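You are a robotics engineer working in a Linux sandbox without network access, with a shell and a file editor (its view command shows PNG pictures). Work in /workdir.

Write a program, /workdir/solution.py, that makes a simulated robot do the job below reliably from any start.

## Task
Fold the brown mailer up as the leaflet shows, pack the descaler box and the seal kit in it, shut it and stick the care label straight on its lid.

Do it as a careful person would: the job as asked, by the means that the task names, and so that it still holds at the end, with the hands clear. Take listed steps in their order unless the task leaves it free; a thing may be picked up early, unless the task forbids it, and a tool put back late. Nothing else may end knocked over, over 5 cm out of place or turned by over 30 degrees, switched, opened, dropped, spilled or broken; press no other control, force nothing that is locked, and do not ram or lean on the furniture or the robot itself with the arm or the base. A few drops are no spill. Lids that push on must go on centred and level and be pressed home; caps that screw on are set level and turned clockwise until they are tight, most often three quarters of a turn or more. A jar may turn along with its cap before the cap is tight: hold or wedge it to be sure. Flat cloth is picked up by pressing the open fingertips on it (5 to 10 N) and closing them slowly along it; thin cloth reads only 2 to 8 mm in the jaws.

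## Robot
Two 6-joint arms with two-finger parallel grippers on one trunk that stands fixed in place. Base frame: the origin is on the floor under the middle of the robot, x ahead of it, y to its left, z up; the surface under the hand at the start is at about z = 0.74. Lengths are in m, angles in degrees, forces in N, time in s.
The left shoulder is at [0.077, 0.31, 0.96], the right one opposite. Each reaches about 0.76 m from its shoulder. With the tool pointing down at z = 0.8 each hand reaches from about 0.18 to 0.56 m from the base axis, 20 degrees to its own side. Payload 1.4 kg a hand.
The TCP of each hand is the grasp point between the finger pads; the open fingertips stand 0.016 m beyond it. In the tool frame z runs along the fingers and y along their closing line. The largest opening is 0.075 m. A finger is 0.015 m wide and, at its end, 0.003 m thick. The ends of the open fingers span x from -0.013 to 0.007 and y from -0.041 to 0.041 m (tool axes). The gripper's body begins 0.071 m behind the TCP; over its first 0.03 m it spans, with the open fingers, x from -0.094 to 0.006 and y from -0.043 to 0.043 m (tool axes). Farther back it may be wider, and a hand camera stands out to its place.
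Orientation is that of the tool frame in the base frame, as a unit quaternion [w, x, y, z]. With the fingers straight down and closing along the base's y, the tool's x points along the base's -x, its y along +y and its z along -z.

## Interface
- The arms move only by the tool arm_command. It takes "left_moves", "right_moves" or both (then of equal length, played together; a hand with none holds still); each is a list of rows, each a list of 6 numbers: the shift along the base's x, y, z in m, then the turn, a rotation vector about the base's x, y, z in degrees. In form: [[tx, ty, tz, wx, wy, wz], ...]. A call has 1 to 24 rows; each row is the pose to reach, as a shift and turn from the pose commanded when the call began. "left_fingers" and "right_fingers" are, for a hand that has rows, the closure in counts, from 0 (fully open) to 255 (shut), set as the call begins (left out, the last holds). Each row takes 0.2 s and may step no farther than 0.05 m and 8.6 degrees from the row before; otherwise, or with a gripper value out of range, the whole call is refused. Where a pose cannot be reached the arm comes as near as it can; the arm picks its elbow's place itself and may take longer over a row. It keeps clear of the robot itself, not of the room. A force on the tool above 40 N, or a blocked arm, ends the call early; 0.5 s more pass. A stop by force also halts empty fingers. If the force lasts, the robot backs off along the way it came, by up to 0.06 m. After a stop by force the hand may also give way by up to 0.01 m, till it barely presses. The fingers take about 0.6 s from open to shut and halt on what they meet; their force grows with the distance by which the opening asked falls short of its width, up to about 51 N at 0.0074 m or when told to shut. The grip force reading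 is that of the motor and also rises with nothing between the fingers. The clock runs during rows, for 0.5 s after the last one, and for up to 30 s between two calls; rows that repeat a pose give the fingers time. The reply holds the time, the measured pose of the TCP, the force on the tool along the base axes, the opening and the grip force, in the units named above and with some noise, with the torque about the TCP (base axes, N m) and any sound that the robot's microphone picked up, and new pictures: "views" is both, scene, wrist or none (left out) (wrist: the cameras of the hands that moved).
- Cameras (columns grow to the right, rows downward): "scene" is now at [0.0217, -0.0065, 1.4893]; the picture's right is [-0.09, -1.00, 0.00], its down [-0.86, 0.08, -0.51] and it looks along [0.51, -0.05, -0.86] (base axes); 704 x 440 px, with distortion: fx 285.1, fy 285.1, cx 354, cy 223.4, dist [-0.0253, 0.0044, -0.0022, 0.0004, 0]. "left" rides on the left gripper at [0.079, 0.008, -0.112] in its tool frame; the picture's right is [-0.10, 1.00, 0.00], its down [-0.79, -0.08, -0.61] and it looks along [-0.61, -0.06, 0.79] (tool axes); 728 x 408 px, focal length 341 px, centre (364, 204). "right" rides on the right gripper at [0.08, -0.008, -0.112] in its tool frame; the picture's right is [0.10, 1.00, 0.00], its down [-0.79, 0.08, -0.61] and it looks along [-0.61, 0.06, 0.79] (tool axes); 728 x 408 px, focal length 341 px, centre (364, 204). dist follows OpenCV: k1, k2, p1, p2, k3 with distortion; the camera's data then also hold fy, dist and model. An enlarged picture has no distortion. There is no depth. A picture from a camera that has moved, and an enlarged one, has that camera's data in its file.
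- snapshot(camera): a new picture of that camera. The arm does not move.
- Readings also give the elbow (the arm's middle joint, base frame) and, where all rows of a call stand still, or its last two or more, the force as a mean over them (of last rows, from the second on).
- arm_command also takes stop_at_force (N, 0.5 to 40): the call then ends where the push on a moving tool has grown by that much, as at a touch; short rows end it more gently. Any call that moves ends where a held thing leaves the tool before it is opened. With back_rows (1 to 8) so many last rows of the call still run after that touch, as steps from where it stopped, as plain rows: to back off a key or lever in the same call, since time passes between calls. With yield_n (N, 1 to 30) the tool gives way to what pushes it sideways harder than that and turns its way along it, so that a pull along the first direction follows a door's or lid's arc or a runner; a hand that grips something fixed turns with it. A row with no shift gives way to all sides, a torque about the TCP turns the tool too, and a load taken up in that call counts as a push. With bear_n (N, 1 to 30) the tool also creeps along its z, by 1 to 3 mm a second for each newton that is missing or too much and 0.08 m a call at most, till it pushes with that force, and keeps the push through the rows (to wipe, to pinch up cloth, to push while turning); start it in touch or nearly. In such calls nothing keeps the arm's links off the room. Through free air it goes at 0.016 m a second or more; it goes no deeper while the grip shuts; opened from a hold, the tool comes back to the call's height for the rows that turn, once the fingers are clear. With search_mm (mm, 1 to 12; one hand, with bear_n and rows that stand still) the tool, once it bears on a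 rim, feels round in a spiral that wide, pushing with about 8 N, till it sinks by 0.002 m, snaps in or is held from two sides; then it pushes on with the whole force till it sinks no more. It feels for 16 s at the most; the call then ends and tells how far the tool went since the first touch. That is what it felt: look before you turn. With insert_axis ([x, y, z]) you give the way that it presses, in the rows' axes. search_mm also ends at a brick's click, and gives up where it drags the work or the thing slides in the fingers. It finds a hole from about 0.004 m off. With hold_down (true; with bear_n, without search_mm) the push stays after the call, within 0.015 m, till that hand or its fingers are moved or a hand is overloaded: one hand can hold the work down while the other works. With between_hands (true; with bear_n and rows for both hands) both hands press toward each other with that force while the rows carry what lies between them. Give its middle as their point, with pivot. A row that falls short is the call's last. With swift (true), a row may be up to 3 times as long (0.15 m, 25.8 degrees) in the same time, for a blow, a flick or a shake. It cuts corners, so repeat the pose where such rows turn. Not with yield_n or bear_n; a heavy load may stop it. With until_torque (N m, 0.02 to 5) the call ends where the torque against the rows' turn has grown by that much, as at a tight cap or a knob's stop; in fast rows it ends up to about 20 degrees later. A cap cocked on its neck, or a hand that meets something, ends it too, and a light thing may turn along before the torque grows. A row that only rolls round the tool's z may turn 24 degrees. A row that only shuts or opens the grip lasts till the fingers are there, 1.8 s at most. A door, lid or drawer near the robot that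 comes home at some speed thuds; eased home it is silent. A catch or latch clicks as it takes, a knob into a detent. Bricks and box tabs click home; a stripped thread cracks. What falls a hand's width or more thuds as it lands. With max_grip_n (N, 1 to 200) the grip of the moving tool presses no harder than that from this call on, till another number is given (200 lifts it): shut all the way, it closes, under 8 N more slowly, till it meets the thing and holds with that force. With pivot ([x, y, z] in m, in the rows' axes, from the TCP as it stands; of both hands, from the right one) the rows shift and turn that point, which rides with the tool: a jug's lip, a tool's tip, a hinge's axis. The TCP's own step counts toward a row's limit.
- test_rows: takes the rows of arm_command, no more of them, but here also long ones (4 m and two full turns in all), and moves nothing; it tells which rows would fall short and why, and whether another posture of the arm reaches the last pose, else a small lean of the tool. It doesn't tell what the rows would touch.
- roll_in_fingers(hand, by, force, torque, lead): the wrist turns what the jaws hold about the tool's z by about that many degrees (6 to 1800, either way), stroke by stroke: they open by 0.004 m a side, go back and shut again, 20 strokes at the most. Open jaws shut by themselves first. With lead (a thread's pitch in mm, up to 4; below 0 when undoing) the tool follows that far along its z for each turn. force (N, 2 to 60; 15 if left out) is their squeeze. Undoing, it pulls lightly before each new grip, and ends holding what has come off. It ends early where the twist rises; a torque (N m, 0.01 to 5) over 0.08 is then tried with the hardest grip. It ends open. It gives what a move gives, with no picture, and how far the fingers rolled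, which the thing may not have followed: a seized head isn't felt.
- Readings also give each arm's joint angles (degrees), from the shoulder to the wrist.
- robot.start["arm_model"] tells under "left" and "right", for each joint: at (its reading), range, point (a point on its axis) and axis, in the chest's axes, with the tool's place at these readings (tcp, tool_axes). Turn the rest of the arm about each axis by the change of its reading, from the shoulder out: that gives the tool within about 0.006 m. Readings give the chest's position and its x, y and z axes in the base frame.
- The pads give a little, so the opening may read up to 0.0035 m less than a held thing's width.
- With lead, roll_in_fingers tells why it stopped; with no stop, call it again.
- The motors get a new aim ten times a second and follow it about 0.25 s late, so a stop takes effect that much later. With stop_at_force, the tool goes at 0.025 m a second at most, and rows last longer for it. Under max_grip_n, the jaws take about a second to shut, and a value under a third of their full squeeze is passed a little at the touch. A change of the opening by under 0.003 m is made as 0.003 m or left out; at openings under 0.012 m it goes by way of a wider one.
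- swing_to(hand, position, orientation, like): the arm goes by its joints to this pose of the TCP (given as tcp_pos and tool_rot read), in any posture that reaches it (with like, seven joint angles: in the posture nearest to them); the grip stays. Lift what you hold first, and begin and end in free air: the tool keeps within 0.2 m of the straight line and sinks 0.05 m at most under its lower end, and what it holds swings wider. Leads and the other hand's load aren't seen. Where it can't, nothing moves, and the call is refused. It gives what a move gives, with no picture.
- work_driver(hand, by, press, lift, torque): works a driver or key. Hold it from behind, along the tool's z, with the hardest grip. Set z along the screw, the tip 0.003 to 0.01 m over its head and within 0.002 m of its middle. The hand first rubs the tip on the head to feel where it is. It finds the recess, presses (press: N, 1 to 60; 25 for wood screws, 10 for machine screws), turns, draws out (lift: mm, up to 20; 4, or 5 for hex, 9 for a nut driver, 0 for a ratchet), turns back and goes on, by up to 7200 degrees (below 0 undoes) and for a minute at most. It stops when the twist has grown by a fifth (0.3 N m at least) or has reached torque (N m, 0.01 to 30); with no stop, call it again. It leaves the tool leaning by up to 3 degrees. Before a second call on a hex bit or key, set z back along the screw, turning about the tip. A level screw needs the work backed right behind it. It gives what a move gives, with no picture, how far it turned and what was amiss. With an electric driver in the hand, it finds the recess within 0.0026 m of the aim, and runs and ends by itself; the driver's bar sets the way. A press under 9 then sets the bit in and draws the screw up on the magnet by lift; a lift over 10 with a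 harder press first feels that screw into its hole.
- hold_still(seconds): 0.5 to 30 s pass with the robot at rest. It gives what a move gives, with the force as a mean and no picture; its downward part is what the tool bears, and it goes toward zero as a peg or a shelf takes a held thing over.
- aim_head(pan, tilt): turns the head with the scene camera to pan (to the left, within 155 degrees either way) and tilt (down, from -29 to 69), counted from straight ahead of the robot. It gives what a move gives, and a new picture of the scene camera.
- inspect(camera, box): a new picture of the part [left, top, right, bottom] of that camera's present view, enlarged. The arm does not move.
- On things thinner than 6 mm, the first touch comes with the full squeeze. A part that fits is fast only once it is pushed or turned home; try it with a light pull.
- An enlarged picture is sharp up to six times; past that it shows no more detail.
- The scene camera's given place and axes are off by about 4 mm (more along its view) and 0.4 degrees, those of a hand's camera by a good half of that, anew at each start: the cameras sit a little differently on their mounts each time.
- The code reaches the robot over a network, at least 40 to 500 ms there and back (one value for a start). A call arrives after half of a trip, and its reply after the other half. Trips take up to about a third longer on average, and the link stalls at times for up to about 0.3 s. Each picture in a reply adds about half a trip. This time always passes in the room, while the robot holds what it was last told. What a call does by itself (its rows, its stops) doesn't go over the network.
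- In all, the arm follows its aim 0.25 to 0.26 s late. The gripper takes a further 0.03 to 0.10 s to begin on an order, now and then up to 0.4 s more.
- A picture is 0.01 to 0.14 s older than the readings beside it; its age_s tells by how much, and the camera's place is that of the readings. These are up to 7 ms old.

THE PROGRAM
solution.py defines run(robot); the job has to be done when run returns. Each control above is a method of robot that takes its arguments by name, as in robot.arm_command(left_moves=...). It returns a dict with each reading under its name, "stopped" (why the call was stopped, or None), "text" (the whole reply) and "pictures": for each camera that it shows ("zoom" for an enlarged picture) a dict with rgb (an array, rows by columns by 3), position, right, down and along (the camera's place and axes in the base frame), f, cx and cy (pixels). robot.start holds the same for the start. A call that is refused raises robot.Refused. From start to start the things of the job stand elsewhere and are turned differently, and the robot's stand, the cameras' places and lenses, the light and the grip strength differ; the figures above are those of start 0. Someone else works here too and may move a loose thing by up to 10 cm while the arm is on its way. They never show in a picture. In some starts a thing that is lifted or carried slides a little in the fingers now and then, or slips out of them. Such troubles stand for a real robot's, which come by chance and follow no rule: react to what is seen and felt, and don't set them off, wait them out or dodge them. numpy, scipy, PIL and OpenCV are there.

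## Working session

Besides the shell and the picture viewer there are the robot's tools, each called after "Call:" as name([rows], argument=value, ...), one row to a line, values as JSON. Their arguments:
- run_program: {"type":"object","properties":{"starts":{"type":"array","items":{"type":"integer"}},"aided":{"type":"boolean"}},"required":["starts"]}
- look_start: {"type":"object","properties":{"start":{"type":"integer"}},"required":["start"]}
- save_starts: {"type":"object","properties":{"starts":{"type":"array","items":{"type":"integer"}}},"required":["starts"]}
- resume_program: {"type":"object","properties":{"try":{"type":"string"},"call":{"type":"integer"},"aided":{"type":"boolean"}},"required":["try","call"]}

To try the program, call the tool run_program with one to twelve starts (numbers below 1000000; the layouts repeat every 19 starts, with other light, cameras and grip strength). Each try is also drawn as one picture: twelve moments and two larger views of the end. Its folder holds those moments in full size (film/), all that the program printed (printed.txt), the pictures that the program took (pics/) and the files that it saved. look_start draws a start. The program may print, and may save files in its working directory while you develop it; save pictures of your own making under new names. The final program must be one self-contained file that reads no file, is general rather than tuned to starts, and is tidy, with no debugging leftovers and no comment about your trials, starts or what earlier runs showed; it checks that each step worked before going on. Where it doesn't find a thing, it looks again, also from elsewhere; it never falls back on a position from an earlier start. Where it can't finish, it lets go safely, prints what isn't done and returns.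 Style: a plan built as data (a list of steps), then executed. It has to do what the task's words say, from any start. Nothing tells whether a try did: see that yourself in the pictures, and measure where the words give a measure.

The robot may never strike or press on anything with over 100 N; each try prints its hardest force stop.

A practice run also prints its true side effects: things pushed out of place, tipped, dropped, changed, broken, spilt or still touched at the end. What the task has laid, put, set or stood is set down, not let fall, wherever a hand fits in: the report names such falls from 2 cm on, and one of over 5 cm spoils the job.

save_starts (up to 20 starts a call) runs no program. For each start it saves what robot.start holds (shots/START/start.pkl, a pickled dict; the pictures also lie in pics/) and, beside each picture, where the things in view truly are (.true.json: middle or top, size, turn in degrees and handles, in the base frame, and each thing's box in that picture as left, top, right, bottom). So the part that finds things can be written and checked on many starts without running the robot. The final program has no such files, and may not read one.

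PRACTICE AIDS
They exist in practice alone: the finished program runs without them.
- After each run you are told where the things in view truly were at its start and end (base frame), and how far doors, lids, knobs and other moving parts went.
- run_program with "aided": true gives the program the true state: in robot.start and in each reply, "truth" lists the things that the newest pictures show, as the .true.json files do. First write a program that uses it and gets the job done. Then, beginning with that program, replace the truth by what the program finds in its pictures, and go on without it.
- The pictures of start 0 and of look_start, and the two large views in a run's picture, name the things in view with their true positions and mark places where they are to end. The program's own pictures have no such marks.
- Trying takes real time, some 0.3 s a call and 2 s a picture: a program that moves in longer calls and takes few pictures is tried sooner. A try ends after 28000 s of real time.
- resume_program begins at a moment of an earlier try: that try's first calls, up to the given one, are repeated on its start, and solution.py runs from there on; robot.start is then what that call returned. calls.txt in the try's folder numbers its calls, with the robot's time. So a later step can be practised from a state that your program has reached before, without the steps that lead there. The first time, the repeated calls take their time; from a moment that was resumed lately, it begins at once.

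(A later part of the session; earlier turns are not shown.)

```bash
cd /workdir; cat src/e_moves.py
```

```text
# ---------------------------------------------------------------- hand movements, in the mailer's frame

LID_HINGE, LID_DEPTH, WING_HINGE = vec(0, 46, 58.5), 90.2, vec(72.8, 46, 58.5)


def resting(yaw=0):
    """Beside the mailer, clear of it however it is folded."""
    return Way((190, -20, 115), aim(yaw, 22))


def against(point, normal, tool, force):
    """The closed fingers lying against a face of the card and pushing along its normal."""
    return Way(point - normal * ((BLADE @ tool.T @ normal).max() + HALF_CARD), tool, force * normal)


def look_up(table, value):
    """Interpolates the rows of a table by its first column."""
    keys, *columns = vec(*table).T
    return [np.interp(value, keys, column) for column in columns]


# Fingers that sink in by more than a hold's "give" have slipped off their place.
Hold = namedtuple("Hold", "at lean tilt force give", defaults=(np.inf,))
ON_FLOOR = Hold((45, 15, 3), 0, 30, 24)
BEFORE_LID = Hold((35, -12, 3), -25, 40, 24)
ON_OUTER_WALL = Hold((126, 0, 3), 0, 30, 24)
IN_TRAY = Hold((20, -17, 3), -22, 20, 15)
ON_WALL_TOP = Hold((78.7, -12, 60.5), -20, 30, 10, 2.5)


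def hold_down(side, hold):
    (u, v, z), tool = hold.at, aim(0, hold.tilt, hold.lean)
    descent = [Way((u, v, height), tool) for height in (95, z + 8, z + 5, z + 2, z, z)]
    return [move(side, [Way((140, -20, 110), tool), *descent, Way(hold.at, tool, -hold.force * Z)], 0)]


def let_go(side, hold):
    return [move(side, [hold.at[2] + 1, 95, Way((140, -20, 110), aim(0, hold.tilt, hold.lean)), resting()])]


class Flap(namedtuple("Flap", "hinge outward length yaw lean bite")):
    """A flap that lies on the table and is raised by its free edge."""

    def way(self, out, up, tilt=3, push_out=0, push_up=0, jaws=0):
        along_u, along_v, _ = self.outward
        tool = aim(self.yaw, tilt * along_u + self.lean * abs(along_v), tilt * along_v - self.lean * abs(along_u))
        return Way(self.hinge + out * self.outward + up * Z, tool, push_out * self.outward + push_up * Z,
                   (0, np.sign(tool[:, 1] @ self.outward) * jaws / 2))

    def pad(self, beyond, up, push_in=0, push_up=0):
        """The outer pad of the open hand, this far beyond the free edge."""
        return self.way(self.length + beyond, up, 3, -push_in, push_up, OPEN)

    def pad_on_arc(self, angle, push=4.5, beyond=0):
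        return self.pad(self.length * (cos(angle) - 1) + beyond, self.length * sin(angle),
                        push * cos(angle), -push * sin(angle) / 2)

    def pry(self, side):
        """Bends the flap up with a pad on its edge, in ever deeper bites, so that it stays off the table."""
        def bite(push):
            return [pad(0, 0, 4.5, -3), pad(0, 0, max(push, 6), -3), pad(0, 0, push)]

        def rise(push):
            return bite(push) + [arc(angle, np.interp(angle, (4, 11), (push, 4.5))) for angle in (2, 4, 6, 8, 11, 14, 18, 22, 26, 30, 35, 40, 45)]

        pad, arc = self.pad, self.pad_on_arc
        landing = [pad(7, 2.5), pad(7, 0, 0, -3)]
        nibble = bite(4.5) + [pad(0, 2.5, 4.5)] * 2 + [pad(1, 2.5)] + landing
        return [move(side, [pad(12, 80), pad(10, 15)], OPEN),
                move(side, [pad(8, 8)] + landing, step=5),
                move(side, nibble * 2, step=3),
                move(side, rise(self.bite)[:-4], step=8),
                move(side, [arc(20, 2), arc(14, 1), arc(8, 0, 1), arc(5, 0, 5)] + landing, step=3),
                move(side, rise(self.bite), step=8, wait=2),
                move(side, [arc(36, 1.5), arc(28, 1), arc(20, 0), arc(12, 0, 2), arc(8, 0, 10)], step=3),
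                move(side, [80])]

    def slip_under(self, side, z=4, depth=2, push=1):
        """Brings the closed fingers under the free edge."""
        return [move(side, [self.way(self.length + 10, 80, 14)], 0),
                move(side, [self.way(self.length + 10, z + 8, 14)]),
                move(side, [self.way(self.length + 8, z, 16), self.way(self.length - depth, z, 22, -push)], step=4)]

    def behind(self, angle, tilt=22, push_in=0, push=.7, depth=9):
        """The closed fingers behind the flap when it stands at this angle."""
        slope = max(angle, 100 - tilt)
        height = HALF_CARD + self.length * sin(angle) - depth * sin(slope) - 2 * cos(slope) * (angle > 90)
        return self.way(self.length * cos(angle) - depth * cos(slope) + 2.5 * sin(slope), max(1, height), tilt,
                        -push * sin(angle) - push_in * cos(angle), push * cos(angle) - push_in * sin(angle))


SIDE_FLAP = Flap(vec(141, -15, 0), X, 58.6, 0, 0, 6)
FRONT_FLAP = Flap(vec(50, -46, 0), -Y, 57.8, 90, 0, 7)
WING_FLAP = Flap(vec(72.8, 158, 0), X, 49.7, 0, 15, 4.5)


def pry_side(side):
    return SIDE_FLAP.pry(side) + [move(side, [resting()])]


def pry_wing(side):
    return WING_FLAP.pry(side) + [move(side, [resting()])]


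def pry_front(side):
    return [move(side, [resting(90)])] + FRONT_FLAP.pry(side) + [move(side, [resting(90), resting()])]


def lift_overhanging_front(side):
    """Where the front wall stands out over the table's edge, the fingers get under it at once."""
    rise, fall = ([FRONT_FLAP.behind(angle, push_in=push) for angle in angles]
                  for angles, push in ((range(10, 51, 8), 3.5), (range(42, 17, -8), .5)))
    return ([move(side, [resting(90), Way((120, -110, 100), aim(90, 0, -22))])] + FRONT_FLAP.slip_under(side, -7, 2, 3)
            + [move(side, rise + fall, step=6), move(side, [FRONT_FLAP.way(75, 12, 22), 90, resting(90), resting()])])


def behind_lid(angle, radius, tilt=50, push=0, u=58, lean=0):
    """The closed fingers behind the lid, which stands in line with the back wall at this angle."""
    normal = vec(0, -sin(angle), cos(angle))
    on_lid = vec(u, 46 + radius * cos(angle), HALF_CARD + radius * sin(angle))
    return Way(on_lid - normal * (6 * sin(angle) + 2 * abs(cos(angle)) + HALF_CARD), aim(0, tilt, lean), push * normal)


def bearing_lid(angle, push=0):
    return behind_lid(angle, 105, push=push, u=62, lean=np.interp(angle, (15, 55), (-10, 0)))


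def raising_lid(angle, push=.4):
    way = behind_lid(angle, np.interp(angle, (20, 70, 90, 120), (110, 105, 85, 50)),
                     np.interp(angle, (10, 40, 130, 150), (54, 50, 50, 45)), push,
                     np.interp(angle, (10, 45, 80), (75, 70, 58)), np.interp(angle, (20, 60), (-18, 0)))
    return way._replace(force=way.force + np.interp(angle, (30, 70), (-1.5, 0)) * X)


def raise_lid(side):
    """Gets under the lid by way of its wing, raises it with the back wall and lets it down again."""
    wedge = [Way((u, 156, z), aim(0, tilt, -18), -push * X) for u, z, tilt, push in ((98, 5, 46, 0), (88, 4, 52, 1), (77, 4, 54, 1.5))]
    return WING_FLAP.slip_under(side) + [
        move(side, [WING_FLAP.behind(angle, angle + 6, 1, .4) for angle in (20, 26, 32)], step=8),
        move(side, wedge, step=5),
        move(side, [raising_lid(angle) for angle in (5, 10, 15, 20, 30, 40)], step=8),
        move(side, [raising_lid(angle) for angle in (50, 60, 70, 80, 85)], step=12),
        move(side, [bearing_lid(angle) for angle in range(75, 14, -10)], step=12)]


def crease_back_wall(side):
    """Folds the back wall far over, so that it springs back to upright."""
    return [move(side, [bearing_lid(angle, .2) for angle in range(25, 76, 10)]
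                 + [raising_lid(angle) for angle in range(80, 131, 10)], step=12),
            move(side, [raising_lid(140, 1), raising_lid(150, 2), raising_lid(158, 3), raising_lid(165, 4)], step=10, wait=40),
            move(side, [behind_lid(angle, 48) for angle in range(150, 74, -10)], step=8),
            move(side, [Way((150, 75, 70), aim(0, 45)), Way((190, 60, 100), aim(0, 35)), resting()])]


def straighten_wing(side):
    """Bends the pried wing back, out of the way of the side wall."""
    def pinch(angle, out=41, up=115):
        lid = turn(X, np.interp(angle, (-45, 10), (4, 0))) @ turn(Z, -angle)
        return Way(vec(72.8, 46, HALF_CARD) + lid @ (out, 0, up), lid @ aim(90, 17))

    return [move(side, [Way((170, -10, 170), aim(45, 22)), pinch(27, 55, 160)], 44),
            move(side, [pinch(27)]),
            move(side, [pinch(27)], 0, wait=3),
            move(side, [pinch(angle) for angle in np.linspace(27, -38, 9)], wait=15),
            move(side, [pinch(angle) for angle in np.linspace(-38, -8, 4)]),
            move(side, [pinch(-8)], 44, wait=2),
            move(side, [pinch(-8, 55, 165), Way((180, -10, 160), aim(60, 22)), resting()])]


def crease_front_wall(side):
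    behind = FRONT_FLAP.behind
    return [move(side, [resting(90), Way((120, -110, 100), aim(90, 0, -22))])] + FRONT_FLAP.slip_under(side) + [
        move(side, [behind(angle, push_in=2) for angle in range(16, 65, 8)], step=8),
        move(side, [behind(angle) for angle in range(72, 137, 8)], step=8),
        move(side, [behind(144, push=1.5), behind(152, push=2.5), behind(160, push=3.5), behind(165, push=4)], step=8, wait=40),
        move(side, [behind(angle, push=0) for angle in range(150, 69, -10)] + [90], step=8),
        move(side, [resting(90), resting()])]


def behind_ear(end, angle, postures, radius=32, push=.45):
    """The fingers behind an ear of the back (end 1) or front (-1) wall; postures: angle, height, yaw, tilt, lean."""
    height, *posture = look_up(postures, angle)
    on_ear = vec(78.4 + radius * cos(angle), end * (46 - radius * sin(angle)), height)
    return against(on_ear, vec(-sin(angle), -end * cos(angle), 0), aim(*posture), push)


def fold_back_ear(side):
    """Sweeps the ear in low down, where it does not jam, then higher up and far over."""
    low = (0, 7, 0, 40, 5), (34, 8, 0, 40, -5), (68, 9, 0, 45, -25), (100, 9, 0, 48, -28)
    high = ((34, 22, 0, 42, -12), (60, 22, 0, 46, -24), (90, 19, 10, 48, -30), (100, 18, 45, 45, -30),
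            (112, 17, 80, 35, -28), (130, 15, 90, 5, -26), (165, 11, 90, 0, -28))
    back = (90, 6, 90, 5, -12), (120, 7, 90, 0, -20), (150, 10, 90, 0, -26)
    return [move(side, [Way(at, aim(0, 40, 5)) for at in ((160, 75, 90), (128, 74, 28))], 0),
            move(side, [Way((112, 72, 8), aim(0, 40, 5))]),
            move(side, [behind_ear(1, angle, low) for angle in np.linspace(-12, 104, 13)], wait=8),
            move(side, [behind_ear(1, angle, low, push=0) for angle in range(90, 29, -15)]),
            move(side, [behind_ear(1, angle, high) for angle in range(30, 151, 10)]),
            move(side, [behind_ear(1, angle, high, push=.9) for angle in (158, 167)], wait=20),
            move(side, [behind_ear(1, angle, back, push=0) for angle in range(150, 104, -15)] + [Way((95, -4, 8), aim(90, 5, -10))]),
            move(side, [Way((110, -10, 40), aim(90, 5, -10)), Way((130, -15, 90), aim(90, 10, -5)), resting(90), resting()])]


def fold_front_ear(side):
    sweep = ((-10, 7, -55, 7, -10), (10, 8, -55, 7, -14), (30, 9, -48, 7, -20), (50, 10, -45, 9, -25),
             (90, 10, -45, 21, -26), (130, 8, -45, 35, -14), (150, 6, -42, 40, -6), (170, 6, -35, 35, 4))
    back = [(angle, 5, *posture) for angle, _, *posture in sweep]
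    first, last = aim(-55, 7, -10), aim(-45, 21, -26)
    return [move(side, [Way((160, -70, 100), aim(-30, 10, -5)), Way((125, -80, 90), first)], 0),
            move(side, [Way((113, -76, 8), first)]),
            move(side, [behind_ear(-1, angle, sweep, 36) for angle in range(-20, 151, 10)]),
            move(side, [behind_ear(-1, angle, sweep, 36, 1) for angle in (160, 170)], wait=15),
            move(side, [behind_ear(-1, angle, back, 36, 0) for angle in range(160, 89, -14)] + [Way((100, -15, 8), last)]),
            move(side, [Way((125, -15, 90), last), resting()])]


def right_back_wall(side):
    """Nudges the back wall upright again."""
    return [move(side, [Way((190, 90, 110), aim(0, 40)), behind_lid(48, 100, u=150)], 0),
            move(side, [behind_lid(48, 100, u=62)]),
            move(side, [behind_lid(angle, 100, push=.1, u=62) for angle in (55, 65, 75, 84, 89)], step=10),
            move(side, [behind_lid(65, 100, u=62), Way((165, 95, 110), aim(0, 45)), Way((190, 70, 110), aim(0, 35)), resting()])]


def behind_inner_wall(outer, inner, radius, tilt, lean=0, jaws=0, push=.2, v=-4):
    """The outer finger behind the inner wall, given the slopes of the outer and the inner wall."""
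    middle, normal = (outer + inner) / 2, vec(-sin(inner), 0, cos(inner))
    top = vec(80.6 + 58.1 * cos(outer) + 2.5 * cos(middle), v, HALF_CARD + 58.1 * sin(outer) + 2.5 * sin(middle))
    return Way(top + radius * vec(cos(inner), 0, sin(inner)) - normal * (2.5 if inner < 150 else 1),
               aim(0, tilt, lean), push * normal, (0, jaws / 2))


def roll_side_wall(side):
    """Raises the side flap against the ears and turns its inner wall over them."""
    def under_edge(outer, inner, tilt):
        slope, way = max(inner, 100 - tilt), behind_inner_wall(outer, inner, 58, tilt, -20, v=-15)
        return way._replace(at=way.at - 10 * vec(cos(slope), 0, sin(slope)), force=way.force - .5 * X)

    rise = (32, 47, 44, -20), (42, 47, 42, -20), (52, 47, 38, -20), (62, 47, 30, -22), (72, 47, 22, -27), (82, 45, 14, -30), (88, 45, 8, -32)
    return SIDE_FLAP._replace(lean=20).slip_under(side) + [
        move(side, [under_edge(*each) for each in ((2, 16, 26), (6, 25, 32), (11, 33, 38), (17, 42, 44), (24, 49, 46))], step=8),
        move(side, [behind_inner_wall(outer, outer + 22, *rest) for outer, *rest in rise], step=10),
        move(side, [behind_inner_wall(88, 110, 45, 5, -32, 48)], 48),
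        move(side, [behind_inner_wall(90, inner, 44, 0, -32, 48, .45) for inner in range(130, 211, 20)], step=10)] + squeeze_side_wall(side)


def around_side_wall(z, push=0, jaws=0):
    return Way((83 if jaws else 78.1, -4, z), aim(0, 0, -32), -push * Z, (0, -jaws / 2))


def squeeze_side_wall(side):
    return [move(side, [around_side_wall(27, jaws=32)], 32),
            move(side, [around_side_wall(20, jaws=24), around_side_wall(15, jaws=24)], 24),
            move(side, [around_side_wall(18)], 0, wait=3, grip=200)]


def drag_side_wall(side, grip):
    """Drags the squeezed double wall down, so that its tab clicks into the floor."""
    push = 1.6 * grip
    return [move(side, [around_side_wall(18)], 0, wait=4, grip=grip),
            move(side, [around_side_wall(17, push / 2), around_side_wall(15, push), around_side_wall(12, push)], step=2, wait=2),
            move(side, [around_side_wall(14)])]


def leave_side_wall(side):
    return [move(side, [around_side_wall(14)], 26, wait=1, grip=200),
            move(side, [100, Way((170, -25, 110), aim(0, 15, -20)), resting()])]


def start_wing(side):
    """Turns the wing past the side wall's end with the lid leant back, since it may catch there."""
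    def pinch(angle, lid=0, back=0):
        wing = turn(X, lid) @ turn(Z, -angle)
        tool = wing @ aim(90, 32)
        return Way(WING_HINGE + wing @ (38, 0, 55) - back * tool @ Z, tool)

    return [move(side, [Way((180, -10, 160), aim(60, 25)), pinch(-4, back=55)], 36),
            move(side, [pinch(-4)]),
            move(side, [pinch(-4)], 0, wait=3),
            move(side, [pinch(angle, np.interp(angle, (0, 25, 60), (-13, -14, -4))) for angle in np.linspace(4, 115, 9)], step=10, wait=4),
            move(side, [pinch(85, -2), pinch(55)], step=10),
            move(side, [pinch(55)], 24, wait=2),
            move(side, [pinch(55, back=50), Way((170, -10, 130), aim(60, 30)), resting(45)])]


def fold_wing(side):
    postures = ((20, 35, 28, 0, 52, 8), (50, 31, 28, 0, 50, 2), (90, 31, 30, 0, 47, -10),
                (120, 33, 34, -3, 45, -16), (150, 35, 38, -7, 42, -22), (175, 36, 40, -11, 40, -25))

    def behind(angle, push=.4):
        radius, height, lid, tilt, lean = look_up(postures, angle)
        wing = turn(X, lid * (push > 0)) @ turn(Z, -angle)
        return against(WING_HINGE + wing @ (radius, 0, height), wing @ -Y, aim(90, tilt, lean), push)

    return [move(side, [Way((160, 40, 105), aim(90, 48, 5))], 0),
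            move(side, [behind(angle) for angle in range(16, 173, 13)], wait=12),
            move(side, [behind(angle, 0) for angle in (150, 130, 110, 95)] + [Way((100, 0, 100), aim(90, 45, -10))]),
            move(side, [Way((170, -15, 120), aim(90, 30)), resting()])]


def on_tuck_flap(lid, tuck, radius, u):
    """A point of the tuck flap and the flap's turn from upright, given the angles of its and the lid's creases."""
    flap = turn(X, lid + tuck)
    return LID_HINGE + u * X + turn(X, lid) @ Z * LID_DEPTH + flap @ Z * radius, flap


def crease_tuck_flap(side):
    def pinch(lid, tuck, radius=33):
        point, flap = on_tuck_flap(lid, tuck, radius, 20)
        return Way(point, flap @ aim(90, 25))

    return [move(side, [Way((170, -10, 200), aim(60, 22)), Way((90, 40, 235), aim(90, 25)), pinch(0, 0, 75)], 44),
            move(side, [pinch(0, 0)]),
            move(side, [pinch(0, 0)], 0, wait=3),
            move(side, [pinch(-15 * share, 90 * share) for share in np.linspace(0, 1, 9)], wait=8),
            move(side, [pinch(-5, 45)]),
            move(side, [pinch(-5, 45)], 30, wait=2),
            move(side, [pinch(-5, 45, 75), Way((170, -20, 200), aim(90, 22)), resting(90), resting()])]


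CAP_JAWS = 42


def shut_lid(side):
    """The half open hand caps the tuck flap: the front finger steers it in, the rear one drives the lid down."""
    def cap(lid, tuck):
        point, flap = on_tuck_flap(lid, tuck, 35, 25)
        point, normal, leans = point + flap @ Y, turn(X, lid) @ Y, np.linspace(-35, 5, 81)
        rear_tips = point + CAP_JAWS * turn(X, -leans) @ Y
        lean = leans[np.abs((rear_tips - LID_HINGE) @ normal - 1).argmin()] if lid > 25 else 3
        return Way(point, turn(X, -lean) @ aim(90, 25),
                   -.6 * flap @ Y - .5 * normal * (lid > 25), (6, CAP_JAWS / 2))

    caps = [cap(*each) for each in ((0, 20), (2, 40), (5, 60), (8, 80), (10, 95), (14, 106), (22, 110), (32, 111),
                                    (42, 112), (50, 112), (56, 112), (60, 112), (64, 112))]
    return [move(side, [resting(90), Way((170, -20, 200), aim(90, 22)), caps[0]._replace(at=caps[0].at + (0, -10, 40), force=0 * Z)], CAP_JAWS),
            move(side, caps[:6]),
            move(side, caps[6:9]),
            move(side, caps[9:], step=6),
            move(side, [on_lid(66, -20, 1.5), on_lid(70, -10, 1.5), on_lid(75, -2, 1.5)], step=6)]


def on_lid(lid, lean, push):
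    """The rear finger of the half open hand on the lid."""
    return Way(LID_HINGE + turn(X, lid) @ (25, 1, 53), turn(X, -lean) @ aim(90, 25), -push * turn(X, lid) @ Y, (6, -CAP_JAWS / 2))


def press_lid(side, push):
    return [move(side, [on_lid(82, 2, 2), on_lid(88, 2, 2), on_lid(90, 2, 2), on_lid(90, 3, push)], step=6, wait=3)]


def leave_lid(side):
    return [move(side, [on_lid(90, 3, 0), on_lid(70, 3, 0), 110], step=5), move(side, [resting(90), resting()])]


def over_goods(z, lean=-33):
    return Way((0, -3, z), aim(0, 0, lean))


def take_goods(side, bottom, lean):
    """In a frame on the goods whose v runs along them."""
    return [move(side, [over_goods(45, lean)], 66),
            move(side, [over_goods(bottom + 9, lean)], step=8),
            move(side, [over_goods(bottom + 9, lean)], 0, wait=5, grip=15),
            move(side, [over_goods(30, lean), over_goods(100, lean)])]


def set_goods_down(side, bottom, lean):
    return [move(side, [over_goods(100, lean), over_goods(30, lean)]),
            move(side, [over_goods(bottom + 9, lean)], step=8),
            move(side, [over_goods(bottom + 9, lean)], 56, wait=2),
            move(side, [over_goods(100, lean)], grip=200)]


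def over_tray(u, v, z, push=0):
    return Way((u, v, z), aim(0, 0, -33), -push * Z)


def bring_goods(side, u):
    return [move(side, [over_tray(170, -30, 100), over_tray(u, -25, 100)])]


def put_goods(side, u):
    """Sets the goods down against the back wall, which leaves the tuck flap room before them."""
    return [move(side, [over_tray(u, 3, 80)]),
            move(side, [over_tray(u, 3, 19), over_tray(u, 8, 18), over_tray(u, 7, 11, 1)], step=8),
            move(side, [over_tray(u, 7, 11)], 52, wait=2),
            move(side, [over_tray(u, 5, 30), over_tray(u, -15, 100), over_tray(170, -30, 110), resting()], grip=200)]


def nudge_goods(side):
    """Reaches across the tray and draws the goods there away from the side wall."""
    def at(u, v, z):
        return Way((u, v, z), aim(0, 18, -33))

    return [move(side, [at(170, -30, 110), at(-66, -20, 100), at(-70, -2, 70)], 0),
            move(side, [at(-71, -2, 13), at(-59, -2, 13), at(-66, -2, 14)], step=8),
            move(side, [at(-68, -2, 70), at(-66, -20, 100), at(170, -30, 110), resting()])]


def carrying(start, goal, lean=-18):
    """Both hands take the tray between them and slide it to another place; in its frame at the start."""
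    shift, turning = start.into(goal.origin), wrap(goal.yaw - start.yaw)

    def at(side, share, u, z, push=0):
        turned = turn(Z, side * turning * share)
        return Way(share * shift * (side, 1, 0) + turned @ (u, -10, z), turn(Z, side * turning * share / 2) @ aim(0, 26, lean),
                   -push * turned @ X)

    stages = ([(0, 115, 90), (0, 95, 28)], [(0, 83, 28), (0, 83, 28, 4)], [(share, 83, 28, 4) for share in np.linspace(0, 1, 9)],
              [(1, 86, 28), (1, 100, 30), (1, 120, 95)])
    return [Move({side: [at(side, *each) for each in stage] for side in HAND}, 0, step)
            for stage, step in zip(stages, (25, 5, 15, 15))]


LABEL_ON_LID = vec(20, 0, 60)


class LabelGrip(namedtuple("LabelGrip", "swing slope")):
    """The right hand comes at the label's front edge sloping down, and swung to the left."""

    def way(self, at, v, z, jaws=0):
        """Places the tip of the lower finger."""
        return Way(at + vec(0, v, z), turn(X, -self.slope) @ turn(Z, self.swing) @ aim(-90, 0, -90), touch=(0, -jaws / 2))

    def approach(self, at):
        return [move(RIGHT, [self.way(at, -15, 65), self.way(at, -35, 25)], 26)]

    def peel(self, at):
        """The lower finger bends the label up from straight below, for shutting on a level label would wedge it.

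        The jaws shut by stages, so that this finger never rises past the label's level and tips its glue onto the feeder.
        """
        rise = sin(self.slope) / cos(self.slope)
        grip = vec(-10, (3 - abs(self.swing) / 35) * rise - 1.4)
        low = grip - 3.25 * vec(sin(self.slope), cos(self.slope))
        below = vec(low[0], -3.5 - (LABEL.width / 2 + low[0]) * rise)
        moves = [move(RIGHT, [self.way(at, *below - (24, -5), 26)], grip=200),
                 move(RIGHT, [self.way(at, *below, 26), self.way(at, *low, 26)], step=4)]
        for jaws in (19.5, 13, 6.5):
            moves += [move(RIGHT, [self.way(at, *grip, jaws)], jaws), move(RIGHT, [self.way(at, *low, jaws)])]
        return moves + [move(RIGHT, [self.way(at, *grip)] * 3 + [self.way(at, -11, 11), self.way(at, -13, 21), self.way(at, -15, 65)], 0, step=5)]

    def lay(self, at):
        """The left hand pins the label to the lid while the gluey right finger is drawn out from under it."""
        def pin(u, z, push=0):
            return Way((u - at[0], at[1] + 9, at[2] + z), aim(90, 35, 10), -push * Z)

        way = self._replace(slope=max(self.slope, 35)).way
        return [Move({RIGHT: [way(at, -15, 70)], LEFT: [pin(120, 70)]}, 0),
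                move(RIGHT, [way(at, -4, 18)], step=10),
                move(RIGHT, [way(at, -10, 2)], step=3, wait=2),
                move(LEFT, [pin(22, 30), pin(22, 8)]),
                move(LEFT, [pin(22, 1), pin(22, 1, 10)], step=4),
                move(RIGHT, [way(at, -7, 8)], 12, wait=2),
                move(RIGHT, [way(at, -33, 8)], step=3),
                move(RIGHT, [way(at, -36, 40), way(at, -15, 70)], step=8),
                move(LEFT, [pin(22, 2), pin(22, 30), pin(150, 70)])]


def press_label(side, at):
    """Dabs the label all over, from its middle outward."""
    spots = sorted(grid([-32, -11, 11, 32], [-17, 0, 17], [0]), key=lambda spot: abs(spot[0]))
    dabs = [Way((at + spot) * (side, 1, 1) + z * Z, aim(0, 15, -15), -push * Z)
            for spot in spots for z, push in ((6, 0), (.5, 4), (.5, 4), (6, 0))]
    return [move(side, [Way((100, 0, 120), aim(0, 15, -15)), dabs[0]._replace(at=dabs[0].at + 25 * Z)], 0),
            move(side, dabs, step=12), move(side, [110, resting()])]


SHOVE = 38


def shove_board(tilt, height):
    """Both fingers of the open left hand push the board along -u, in a frame on its edge."""
    stages = [(-10, 90)], [(-10, 10)], [(-8, height), (SHOVE, height), (SHOVE - 6, 6)], [(SHOVE - 10, 110)]
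    return [move(LEFT, [Way((u, 0, z), aim(90, tilt), touch=(6, 0)) for u, z in stage], OPEN, step=step)
            for stage, step in zip(stages, (25, 25, 4, 25))]


def pin_down(side, at, lean, force):
    return [move(side, [Way(at + z * Z, aim(0, 10, lean), -push * Z) for z, push in stage], 0)
            for stage in ([(90, 0)], [(9, 0), (2.5, 0), (2.5, force)], [(3, 0), (110, 0)])]
```

```bash
cd /workdir; cat src/g_job.py
```

```text
# ---------------------------------------------------------------- the job

TRIES = 3
PARKED = Way((470, 270, 190), aim())
TABLE_AREA = grid([190, 780], [-560, 560], [0])
HEAD_AIMS = (0, 60), (-15, 55), (15, 55), (0, 68)
PINKNESS = {"descaler box": -1, "seal kit": 1}
# Postures from which a hand camera looks at the blank: yaw, tilt, lean and the camera's height.
VIEWS = ((0, 15, -10, 240), (60, 35, 5, 220), (20, 0, -25, 200), (100, 10, -25, 210), (-30, 30, 0, 210),
         (130, 25, 10, 220), (80, -15, 0, 210), (30, -10, 15, 220), (0, 40, -20, 190), (90, 35, -15, 200),
         (-40, 15, -20, 200), (45, 20, -30, 200))


Holder = namedtuple("Holder", "side hold frame")
Grasp = namedtuple("Grasp", "frame bottom lean")


class Job:
    def __init__(self, robot):
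        self.rig = Rig(robot)
        self.head = self.scene = self.table = self.room = self.board = self.frame = self.holder = self.stages = self.placed = None
        self.scene_error, self.angles, self.locked = np.zeros(6), {}, set()

    def attempt(self, step):
        """Does a step, and after trouble begins it afresh."""
        for failures in range(TRIES):
            try:
                if failures:
                    self.begin_afresh()
                return step.action(self, *step.arguments)
            except Trouble as trouble:
                if failures == TRIES - 1:
                    raise
                print(f"Trying again to {step.task}, as {trouble}.")

    def begin_afresh(self):
        self.back_off()
        if self.angles:
            self.look()
            self.slide(self.stages)
            self.take_places()
        else:
            self.survey()

    def back_off(self):
        """The working hands let go and draw back along their fingers, then a holding hand rises, and both are parked."""
        for side in HAND:
            tcp, tool, _ = self.rig.state(side, AHEAD)
            here, back = (Way(*for_hand(Way(tcp + tool @ (FINGERTIP - distance * Z), tool), side)[:2]) for distance in (0, 60))
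            if here.at[2] < 190 and not (self.holder and self.holder.side == side):
                with suppress(Trouble):
                    self.rig.play([move(side, [here], min(self.rig.opening(side) + 22, OPEN), wait=2, grip=200)], AHEAD)
                    self.rig.play([move(side, [back], step=10)], AHEAD)
        self.holder = None
        self.park()

    # Looking

    def zoom(self, points):
        pixels, size = self.scene.project(points), self.scene.rgb.shape[1::-1]
        box = np.clip([pixels.min(0) - 6, pixels.max(0) + 6], 0, size).astype(int).ravel().tolist()
        return View.of(self.rig.call("inspect", camera="scene", box=box)["pictures"]["zoom"]).moved(self.scene_error)

    def close_up(self, frame, *angle_sets):
        corners = np.vstack([face for angles in angle_sets for face in mailer_faces(frame, angles)])
        return self.zoom(np.vstack([corners + shift for shift in grid([-15, 15], [-15, 15], [0])]))

    def park(self, *sides):
        for side in sides or HAND:
            tcp, tool, _ = self.rig.state(side, AHEAD)
            if tcp[2] < 125:
                with suppress(OutOfReach):
                    self.rig.play([move(side, [(tcp + tool @ FINGERTIP)[2], 110])], AHEAD)
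            self.rig.travel(side, PARKED, AHEAD)

    def in_the_way(self):
        """Balls that stand for what may hide the card: the arms, and the label once the lid is shut."""
        balls = [ball for side in HAND for ball in self.rig.arms[side].balls(self.rig.read_joints(side))]
        return balls + [(self.frame.out(LABEL_ON_LID + u * X), 34) for u in (-24, 0, 24) if self.angles.get("lid", 0) > 80]

    def look(self, aims=()):
        """Measures where the mailer lies and how the creases stand that were meant to move; seeks it if it has been moved."""
        expected = {**self.angles, **{name: aims[name].usual for name in aims}}
        for _ in range(4):
            before, view = self.frame, self.close_up(self.frame, self.angles, expected)
            setting = self.table, self.room.on_table, self.in_the_way(), before
            self.frame, angles, fill = find_mailer(view, *setting, expected, list(aims), self.locked)
            if fill < .2:
                self.frame = find_moved_mailer(self.zoom(TABLE_AREA), *setting, self.angles)
            elif self.frame.gap_to(before) < 15:
                self.angles = angles
                return
        raise Trouble("the mailer is not to be seen")

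    def aim_head(self, pan, tilt):
        if self.head != (pan, tilt):
            self.head = pan, tilt
            self.scene = View.of(self.rig.call("aim_head", pan=pan, tilt=tilt)["pictures"]["scene"])
            self.table = table_hue(self.scene)

    def survey(self):
        """Finds the blank and everything that stands about it."""
        self.park()
        for head in HEAD_AIMS:
            self.aim_head(*head)
            wide = self.zoom(TABLE_AREA)
            blank = find_blank(wide, self.table)
            if blank.share > .45:
                break
        else:
            raise Trouble("the blank is not to be seen")
        self.frame = blank.frame
        self.map_room(wide)
        self.look()

    def map_room(self, view):
        found = [find_goods_on_table(view, self.table, pinkness) for pinkness in PINKNESS.values()]
        goods, label = [each.frame for each in found if each.share > .42], find_label(view, self.table)
        self.room = Room(view, self.table, mailer_faces(self.frame, self.angles), goods, label.frame if label.share > .6 else None)

    def seek(self, what, find, least_share):
        """Looks over the table for a thing, and again with the head turned where it is not found."""
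        home = self.head
        for head in (home, *HEAD_AIMS):
            self.aim_head(*head)
            found = find(self.zoom(TABLE_AREA))
            if found.share > least_share:
                self.aim_head(*home)
                return found.frame
            self.park()
        raise Trouble(f"the {what} is not to be seen")

    def seek_goods(self, name):
        return self.seek(name, lambda view: find_goods_on_table(view, self.table, PINKNESS[name]), .42)

    def hand_view(self, side):
        return self.rig.arms[side].true_view(self.rig.hand_view(side), self.rig.read_joints(side))

    def true_up_scene_camera(self):
        """The blank's known shape tells how the scene camera is tilted."""
        view = self.close_up(self.frame, {})
        fit = fit_rim(lit_warmth(view), .06, lambda values: (view.moved(values[3:]), mailer_faces(Frame(*values[:3]), {})),
                      np.r_[self.frame.pose, np.zeros(6)], vec(50, 50, 10, 3, 3, 4, .3, .3, .3), (4, 3))
        self.scene_error = fit.values[3:]
        self.survey()

    def calibrate(self, count):
        """Each hand looks at the blank from several sides and touches it, which shows where the hand truly is."""
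        for side in HAND:
            arm = self.rig.arms[side]
            for _ in range(3):
                before, learnt = self.frame, (arm.errors, arm.sightings, arm.touches)
                seen = self.sight_blank(side, count)
                if seen >= count / 2:
                    self.touch_blank(side)
                self.park(side)
                self.look()
                if self.frame.gap_to(before) < 2 and seen >= count / 2:
                    break
                arm.errors, arm.sightings, arm.touches = learnt
                self.survey()
            else:
                raise Trouble(f"the {HAND[side]} hand camera does not show the blank")

    def sight_blank(self, side, count):
        arm, seen = self.rig.arms[side], 0
        middle = AHEAD.into(self.frame.out(BLANK_MIDDLE)) * (side, 1, 1)
        for *posture, height in VIEWS:
            tool = aim(*posture)
            sight_line = tool @ (-.35, 0, .94)
            tip = middle + sight_line * height / sight_line[2] - tool @ (80, 0, -128)
            ways = [Way(tip + shift, tool) for shift in ((0, 0, 0), (30, -25, 0), (60, -50, 0), (0, 30, 0))]
            ways = [way for way in ways if self.room.hand_margins(arm, poses_of([move(side, [way])], side), AHEAD).min() > 8]
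            if ways and seen < count:
                self.rig.travel(side, ways[0], AHEAD)
                seen += arm.sight(self.rig.hand_view(side), self.rig.read_joints(side), mailer_faces(self.frame, {}))
        return seen

    def touch_blank(self, side):
        pin = self.room.best_pin(self.rig.arms, side, self.frame, 7)
        self.rig.go_and_play(pin[:2], AHEAD)
        self.rig.arms[side].touch(self.rig.read_joints(side))
        self.rig.play(pin[2:], AHEAD)

    # Making room

    def shove_board(self, stages):
        """The board with the goods is pushed a little aside where it lies on the blank or crowds the work."""
        def shoved():
            board = board_under([self.seek_goods(name) for name in PINKNESS])
            self.board = self.board or board
            return not board or np.linalg.norm(board.origin - self.board.origin) > SHOVE / 2

        arms = self.rig.arms
        if shoved() or not (edge := self.room.edge_to_shove(arms, self.board, self.frame, stages)):
            return
        for height in (2, 0):
            pin = self.room.best_pin(arms, RIGHT, self.frame, 15)
            self.rig.go_and_play(pin[:2], AHEAD)
            self.rig.go_and_play(self.room.best_shove(arms, edge, height)[1], edge)
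            self.rig.play(pin[2:], AHEAD)
            self.survey()
            if shoved():
                return
        raise Trouble("the board does not give way")

    def slide(self, stages):
        """Slides the mailer to where the hands have room for the next of these stages."""
        self.stages = stages
        for _ in range(3):
            goal, least = self.room.work_place(self.rig.arms, stages, self.frame)

            def good_enough():
                return self.room.work_strain(self.rig.arms, stages, self.frame) < max(1.15 * least + .25, .8) or self.frame.gap_to(goal) < 5

            if good_enough() or self.rolled_walls() == 1:
                break
            self.release()
            for _ in range(10):
                before = self.frame
                self.slide_toward(goal, stages[0].rim)
                if good_enough() or self.frame.gap_to(before) < 2:
                    break
            if self.angles:
                self.take_places()
            else:
                self.survey()
        self.placed = self.frame

    def slide_toward(self, goal, rim):
        if self.rolled_walls():
            self.rig.go_and_play(carrying(self.frame, goal, -30), self.frame)
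            self.frame = goal
        else:
            path = self.room.slide_path(rim, self.frame, goal)
            path = path[:max(2, sum(self.frame.gap_to(frame) < 70 for frame in path))]
            self.rig.go_and_play(self.room.best_stroke(self.rig.arms, path, not self.angles), AHEAD)
            self.frame = path[-1]
        self.look()

    def take_places(self):
        for side in HAND:
            self.rig.travel(side, resting(), self.frame)

    # Folding

    def hold(self, side, hold):
        """Has one hand hold the mailer down, and sets it anew wherever the mailer has shifted."""
        for outward in (0, 1.5, -1):
            if self.frame.gap_to(self.placed) > 20:
                self.slide(self.stages)
            if (self.holder and self.holder[:2] == (side, hold) and self.frame.gap_to(self.holder.frame) < 4
                    and self.rig.height_over_aim(side) > -hold.give):
                return
            self.release()
            self.rig.play(hold_down(side, hold._replace(at=hold.at + outward * X)), self.frame)
            self.holder = Holder(side, hold, self.frame)
            self.look()

    def lift_holder(self):
        self.rig.play(let_go(*self.holder[:2]), self.holder.frame)
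        self.holder = None

    def release(self):
        if self.holder:
            self.lift_holder()
            self.look()

    def fold(self, side, script, hold, aims):
        """One hand works on the card while the other holds it, till its creases stand within their aims."""
        if script is pry_front and self.room.front_overhang(self.frame) > 0:
            script = lift_overhanging_front
        for _ in range(3):
            self.hold(-side, hold)
            self.rig.play(script(side), self.frame)
            self.look(aims)
            amiss = [name for name, aim in aims.items() if not aim.least <= self.angles[name] <= aim.most]
            if not amiss:
                return
        raise Trouble(f"the {amiss[0]} does not stay where it was folded")

    def roll(self, side):
        """Rolls a side wall over the ears until its tab is heard to click home."""
        self.hold(-side, IN_TRAY)
        clicks = self.rig.clicks
        self.rig.play(roll_side_wall(side), self.frame)
        if self.rig.opening(side) < 4.2:
            self.rig.play(leave_side_wall(side), self.frame)
            raise Trouble("the jaws have not caught the double wall")
        for grip in (10, 15, 15, 22):
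            self.rig.play(drag_side_wall(side, grip), self.frame)
            if self.rig.clicks > clicks:
                break
            self.release()
        self.rig.play(leave_side_wall(side), self.frame)
        if self.rig.clicks == clicks:
            raise Trouble("its tab does not click into the floor")
        self.locked.update(["front wall", "back wall"], (part(name, side) for name in SIDE_WALL))
        self.angles = {**self.angles, **dict.fromkeys(self.locked, 90)}
        self.look()

    def rolled_walls(self):
        return sum(part("outer wall", side) in self.locked for side in HAND)

    def shut(self, side):
        """Shuts the lid, and feels by the pressing finger that nothing holds it up."""
        self.hold(-side, ON_WALL_TOP)
        self.rig.play(shut_lid(side), self.frame)
        self.lift_holder()
        for push in (5, 16):
            self.rig.play(press_lid(side, push), self.frame)
            if shut := self.rig.height_over_aim(side) < 4.5:
                break
        self.rig.play(leave_lid(side), self.frame)
        self.look({"lid": Aim(85, 90, 100), "tuck flap": Aim(72, 90, 200)})
        if not shut or self.angles["lid"] < 83 or self.angles["tuck flap"] < 72:
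            raise Trouble("the lid does not stay shut")

    # Packing

    def lies_in_tray(self, name):
        """Where one of the goods lies in the tray, in the mailer's frame, if it does."""
        view = self.close_up(self.frame, self.angles)
        front_wall = dict(zip(PANELS, mailer_faces(self.frame, self.angles)))["front wall"]
        found = find_goods(view, self.table, PINKNESS[name], self.frame.origin + 2 * HALF_CARD * Z, 70,
                           hidden=cv2.dilate(cover(view, [front_wall]), np.ones((7, 7))))
        return self.frame.into(found.frame.origin) if found.share > .25 else None

    def pack(self, name, u):
        self.release()
        for _ in range(5):
            if self.frame.gap_to(self.placed) > 20:
                self.slide(self.stages)
            grasp = self.pick_up(name)
            if not grasp:
                continue
            if grasp.lean > -20:
                # Only a leaning hand fits in before the lid, so the goods go first to where the hand can lean.
                self.rig.go_and_play(set_goods_down(LEFT, 0, grasp.lean), self.room.free_spot(self.rig.arms, self.frame, grasp.lean))
                continue
            try:
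                self.rig.play(bring_goods(LEFT, u), self.frame)
                self.rig.play(put_goods(LEFT, u), self.frame)
            except Trouble:
                self.park(LEFT)
                self.rig.go_and_play(set_goods_down(LEFT, grasp.bottom, grasp.lean), grasp.frame)
                raise
            self.look()
            if self.lies_in_tray(name) is not None:
                return
        raise Trouble(f"the {name} could not be put into the tray")

    def pick_up(self, name):
        """Returns where and how the left hand took one of the goods, if it has got hold of it."""
        def awkwardness(frame, lean):
            return self.room.hand_strain(self.rig.arms, take_goods(LEFT, BOARD.height, lean), frame, True) + lean / 20

        self.park(LEFT)
        goods = self.seek_goods(name)
        frame, lean = min(((goods.shifted(0, 0, way), lean) for way in (90, -90) for lean in (-33, -27, -21, -8, 0, 8)),
                          key=lambda choice: awkwardness(*choice))
        self.rig.go_and_play([move(LEFT, [over_goods(100, lean), over_goods(45, lean)], 66)], frame)
        found = find_goods(self.hand_view(LEFT), self.table, PINKNESS[name], frame.origin + BOARD.height * Z, 40, 6)
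        if found.share < .4 or np.linalg.norm(found.frame.origin - frame.origin) > 25:
            return None
        frame = Frame(*found.frame.origin[:2], frame.yaw + wrap(found.frame.yaw + 90 - frame.yaw, 180))
        bottom = BOARD.height * (found.bottom > 2)
        self.rig.play(take_goods(LEFT, bottom, lean), frame)
        return self.rig.opening(LEFT) > 40 and Grasp(frame, bottom, lean)

    def square_goods(self):
        """Goods that lie close to a side wall would stop the lid's wing."""
        for name in PINKNESS:
            for _ in range(3):
                place = self.lies_in_tray(name)
                if place is None:
                    raise Trouble(f"the {name} is not in the tray")
                if abs(place[0]) < 35:
                    break
                self.rig.play(nudge_goods(LEFT if place[0] > 0 else RIGHT), self.frame)
                self.look()

    # Labelling

    def stick_label(self):
        self.release()
        for _ in range(4):
            self.park()
            label = self.seek("care label", lambda view: find_label(view, self.table), .65)
            grip, place = self.room.label_grip_and_place(self.rig.arms, label, self.frame)
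            if self.frame.gap_to(place) > 8:
                self.rig.go_and_play(carrying(self.frame, place), self.frame)
                self.frame = place
                self.park()
                self.look()
            if self.peel_label(grip, label):
                self.rig.go_and_play(grip.lay(LABEL_ON_LID), self.frame)
                self.park(RIGHT)
                if self.label_on_lid():
                    return
        raise Trouble("the label could not be taken off its feeder")

    def peel_label(self, grip, label):
        self.rig.go_and_play(grip.approach(FEEDER.height * Z), label)
        found = refind_label(self.hand_view(RIGHT), label, FEEDER.height, 5)
        if found.share < .45 or found.frame.gap_to(label) > 20:
            self.rig.play([move(RIGHT, [140])], label)
            return False
        self.rig.play(grip.peel(found.bottom * Z), found.frame)
        left = refind_label(self.hand_view(RIGHT), found.frame, found.bottom, 1)
        return left.share < .5 or left.frame.gap_to(found.frame) > 10

    def label_on_lid(self):
        """How the label lies on the lid, in the mailer's frame, if it does."""
        self.look()
        found = refind_label(self.close_up(self.frame, self.angles), self.frame.shifted(*LABEL_ON_LID[:2]), LABEL_ON_LID[2], .1)
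        return found.share > .4 and Frame(*self.frame.into(found.frame.origin)[:2], found.frame.yaw - self.frame.yaw)

    def press_label(self):
        label = self.label_on_lid()
        if label:
            self.rig.play(press_label(LEFT, label.origin + LABEL_ON_LID[2] * Z), self.frame)
            label = self.label_on_lid()
        if not label or abs(label.yaw) > 6 or (np.abs(label.origin[:2]) > (35, 22)).any():
            raise Trouble("the label does not lie straight on the lid")


SIDE_WALL = ("front ear", "back ear", "outer wall", "wall top", "inner wall")
Step = namedtuple("Step", "task action arguments moves", defaults=((), []))
Aim = namedtuple("Aim", "least usual most")


def folding(task, side, script, hold, aims):
    """A fold by one hand; aims give the least, the usual and the greatest angle for the creases that move."""
    aims = {name if name in PANELS else part(name, side): Aim(*aim) for name, aim in aims.items()}
    return Step(task, Job.fold, (side, script, hold, aims), script(side) + hold_down(-side, hold))


def rolling(task, side):
    return Step(task, Job.roll, (side,), roll_side_wall(side) + hold_down(-side, IN_TRAY))


def packing(task, name, u):
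    return Step(task, Job.pack, (name, u), put_goods(LEFT, u))


def stage(rim, steps):
    """What these steps take up on the table, and every pose that they take the hands through."""
    return Stage(rim, {side: poses_of([each for step in steps for each in step.moves], side) for side in HAND})


ANY = (-90, 0, 200)
RAISING = [
    folding("pry up the left side flap", LEFT, pry_side, ON_FLOOR, {"inner wall": (8, 14, 40)}),
    folding("pry up the right side flap", RIGHT, pry_side, ON_FLOOR, {"inner wall": (8, 14, 40)}),
    folding("pry up the front wall", RIGHT, pry_front, ON_FLOOR, {"front wall": (8, 16, 40)}),
    folding("pry up the right lid wing", RIGHT, pry_wing, ON_FLOOR, {"lid wing": (8, 14, 40)}),
    folding("raise the lid", RIGHT, raise_lid, BEFORE_LID, {"back wall": (10, 34, 60)}),
    folding("fold up the back wall", RIGHT, crease_back_wall, ON_OUTER_WALL,
            {"back wall": (65, 90, 110), "lid": ANY, "lid wing": (-90, 27, 90), "left back ear": (-90, -15, 90), "right back ear": (-90, -15, 90)}),
    folding("straighten the right lid wing", RIGHT, straighten_wing, ON_OUTER_WALL, {"lid wing": (-25, -8, 8), "back wall": (50, 90, 110), "lid": ANY}),
]
WALLING = [
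    folding("fold up the front wall", RIGHT, crease_front_wall, ON_OUTER_WALL, {"front wall": (70, 90, 110), "left front ear": (-90, -20, 90), "right front ear": (-90, -20, 90)}),
    folding("fold in the right back ear", RIGHT, fold_back_ear, ON_OUTER_WALL, {"back ear": (70, 95, 130), "back wall": (50, 78, 110)}),
    folding("fold in the right front ear", RIGHT, fold_front_ear, ON_OUTER_WALL, {"front ear": (70, 95, 130), "front wall": (50, 84, 110)}),
    folding("fold in the left back ear", LEFT, fold_back_ear, ON_OUTER_WALL, {"back ear": (70, 95, 130), "back wall": (50, 78, 110)}),
    folding("fold in the left front ear", LEFT, fold_front_ear, ON_OUTER_WALL, {"front ear": (70, 95, 130), "front wall": (50, 84, 110)}),
    folding("set the back wall upright", LEFT, right_back_wall, ON_OUTER_WALL, {"back wall": (50, 87, 110), "lid": ANY}),
    rolling("roll the left side wall", LEFT),
    rolling("roll the right side wall", RIGHT),
]
CLOSING = [
    packing("pack the descaler box", "descaler box", -28),
    packing("pack the seal kit", "seal kit", 28),
    Step("square the goods in the tray", Job.square_goods),
    folding("turn the left lid wing forward", LEFT, start_wing, ON_WALL_TOP, {"lid wing": (22, 54, 125), "lid": ANY}),
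    folding("fold in the left lid wing", LEFT, fold_wing, ON_WALL_TOP, {"lid wing": (80, 97, 125), "lid": ANY}),
    folding("turn the right lid wing forward", RIGHT, start_wing, ON_WALL_TOP, {"lid wing": (22, 54, 125), "lid": ANY}),
    folding("fold in the right lid wing", RIGHT, fold_wing, ON_WALL_TOP, {"lid wing": (80, 97, 125), "lid": ANY}),
    folding("crease the tuck flap", RIGHT, crease_tuck_flap, ON_WALL_TOP, {"tuck flap": (20, 44, 90), "lid": ANY}),
    Step("shut the lid", Job.shut, (RIGHT,), shut_lid(RIGHT) + press_lid(RIGHT, 0) + leave_lid(RIGHT) + hold_down(LEFT, ON_WALL_TOP)),
]
STAGES = [stage(BLANK_RIM, RAISING), stage(LID_UP_RIM, WALLING), stage(TRAY_RIM, CLOSING)]
PLAN = [
    Step("find the blank", Job.survey),
    Step("true up the scene camera", Job.true_up_scene_camera),
    Step("measure the arms roughly", Job.calibrate, (4,)),
    Step("clear the board out of the way", Job.shove_board, (STAGES[1:2],)),
    Step("slide the blank to where both hands reach it", Job.slide, (STAGES,)),
    Step("measure the arms", Job.calibrate, (8,)),
    Step("bring the hands to the blank", Job.take_places),
    *RAISING,
    Step("make room for folding the walls", Job.slide, (STAGES[1:],)),
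    *WALLING,
    Step("make room for packing and shutting", Job.slide, (STAGES[2:],)),
    *CLOSING,
    Step("stick the label on the lid", Job.stick_label),
    Step("press the label on", Job.press_label),
    Step("take the hands away", Job.park),
]


def run(robot):
    job = Job(robot)
    for number, step in enumerate(PLAN):
        try:
            job.attempt(step)
        except (Trouble, ValueError, cv2.error) as trouble:
            with suppress(Trouble):
                job.back_off()
            print(f"Stopped, as {trouble}. Not done: {'; '.join(step.task for step in PLAN[number:])}.")
            return
    print("The mailer is folded, packed, shut and labelled.")
```

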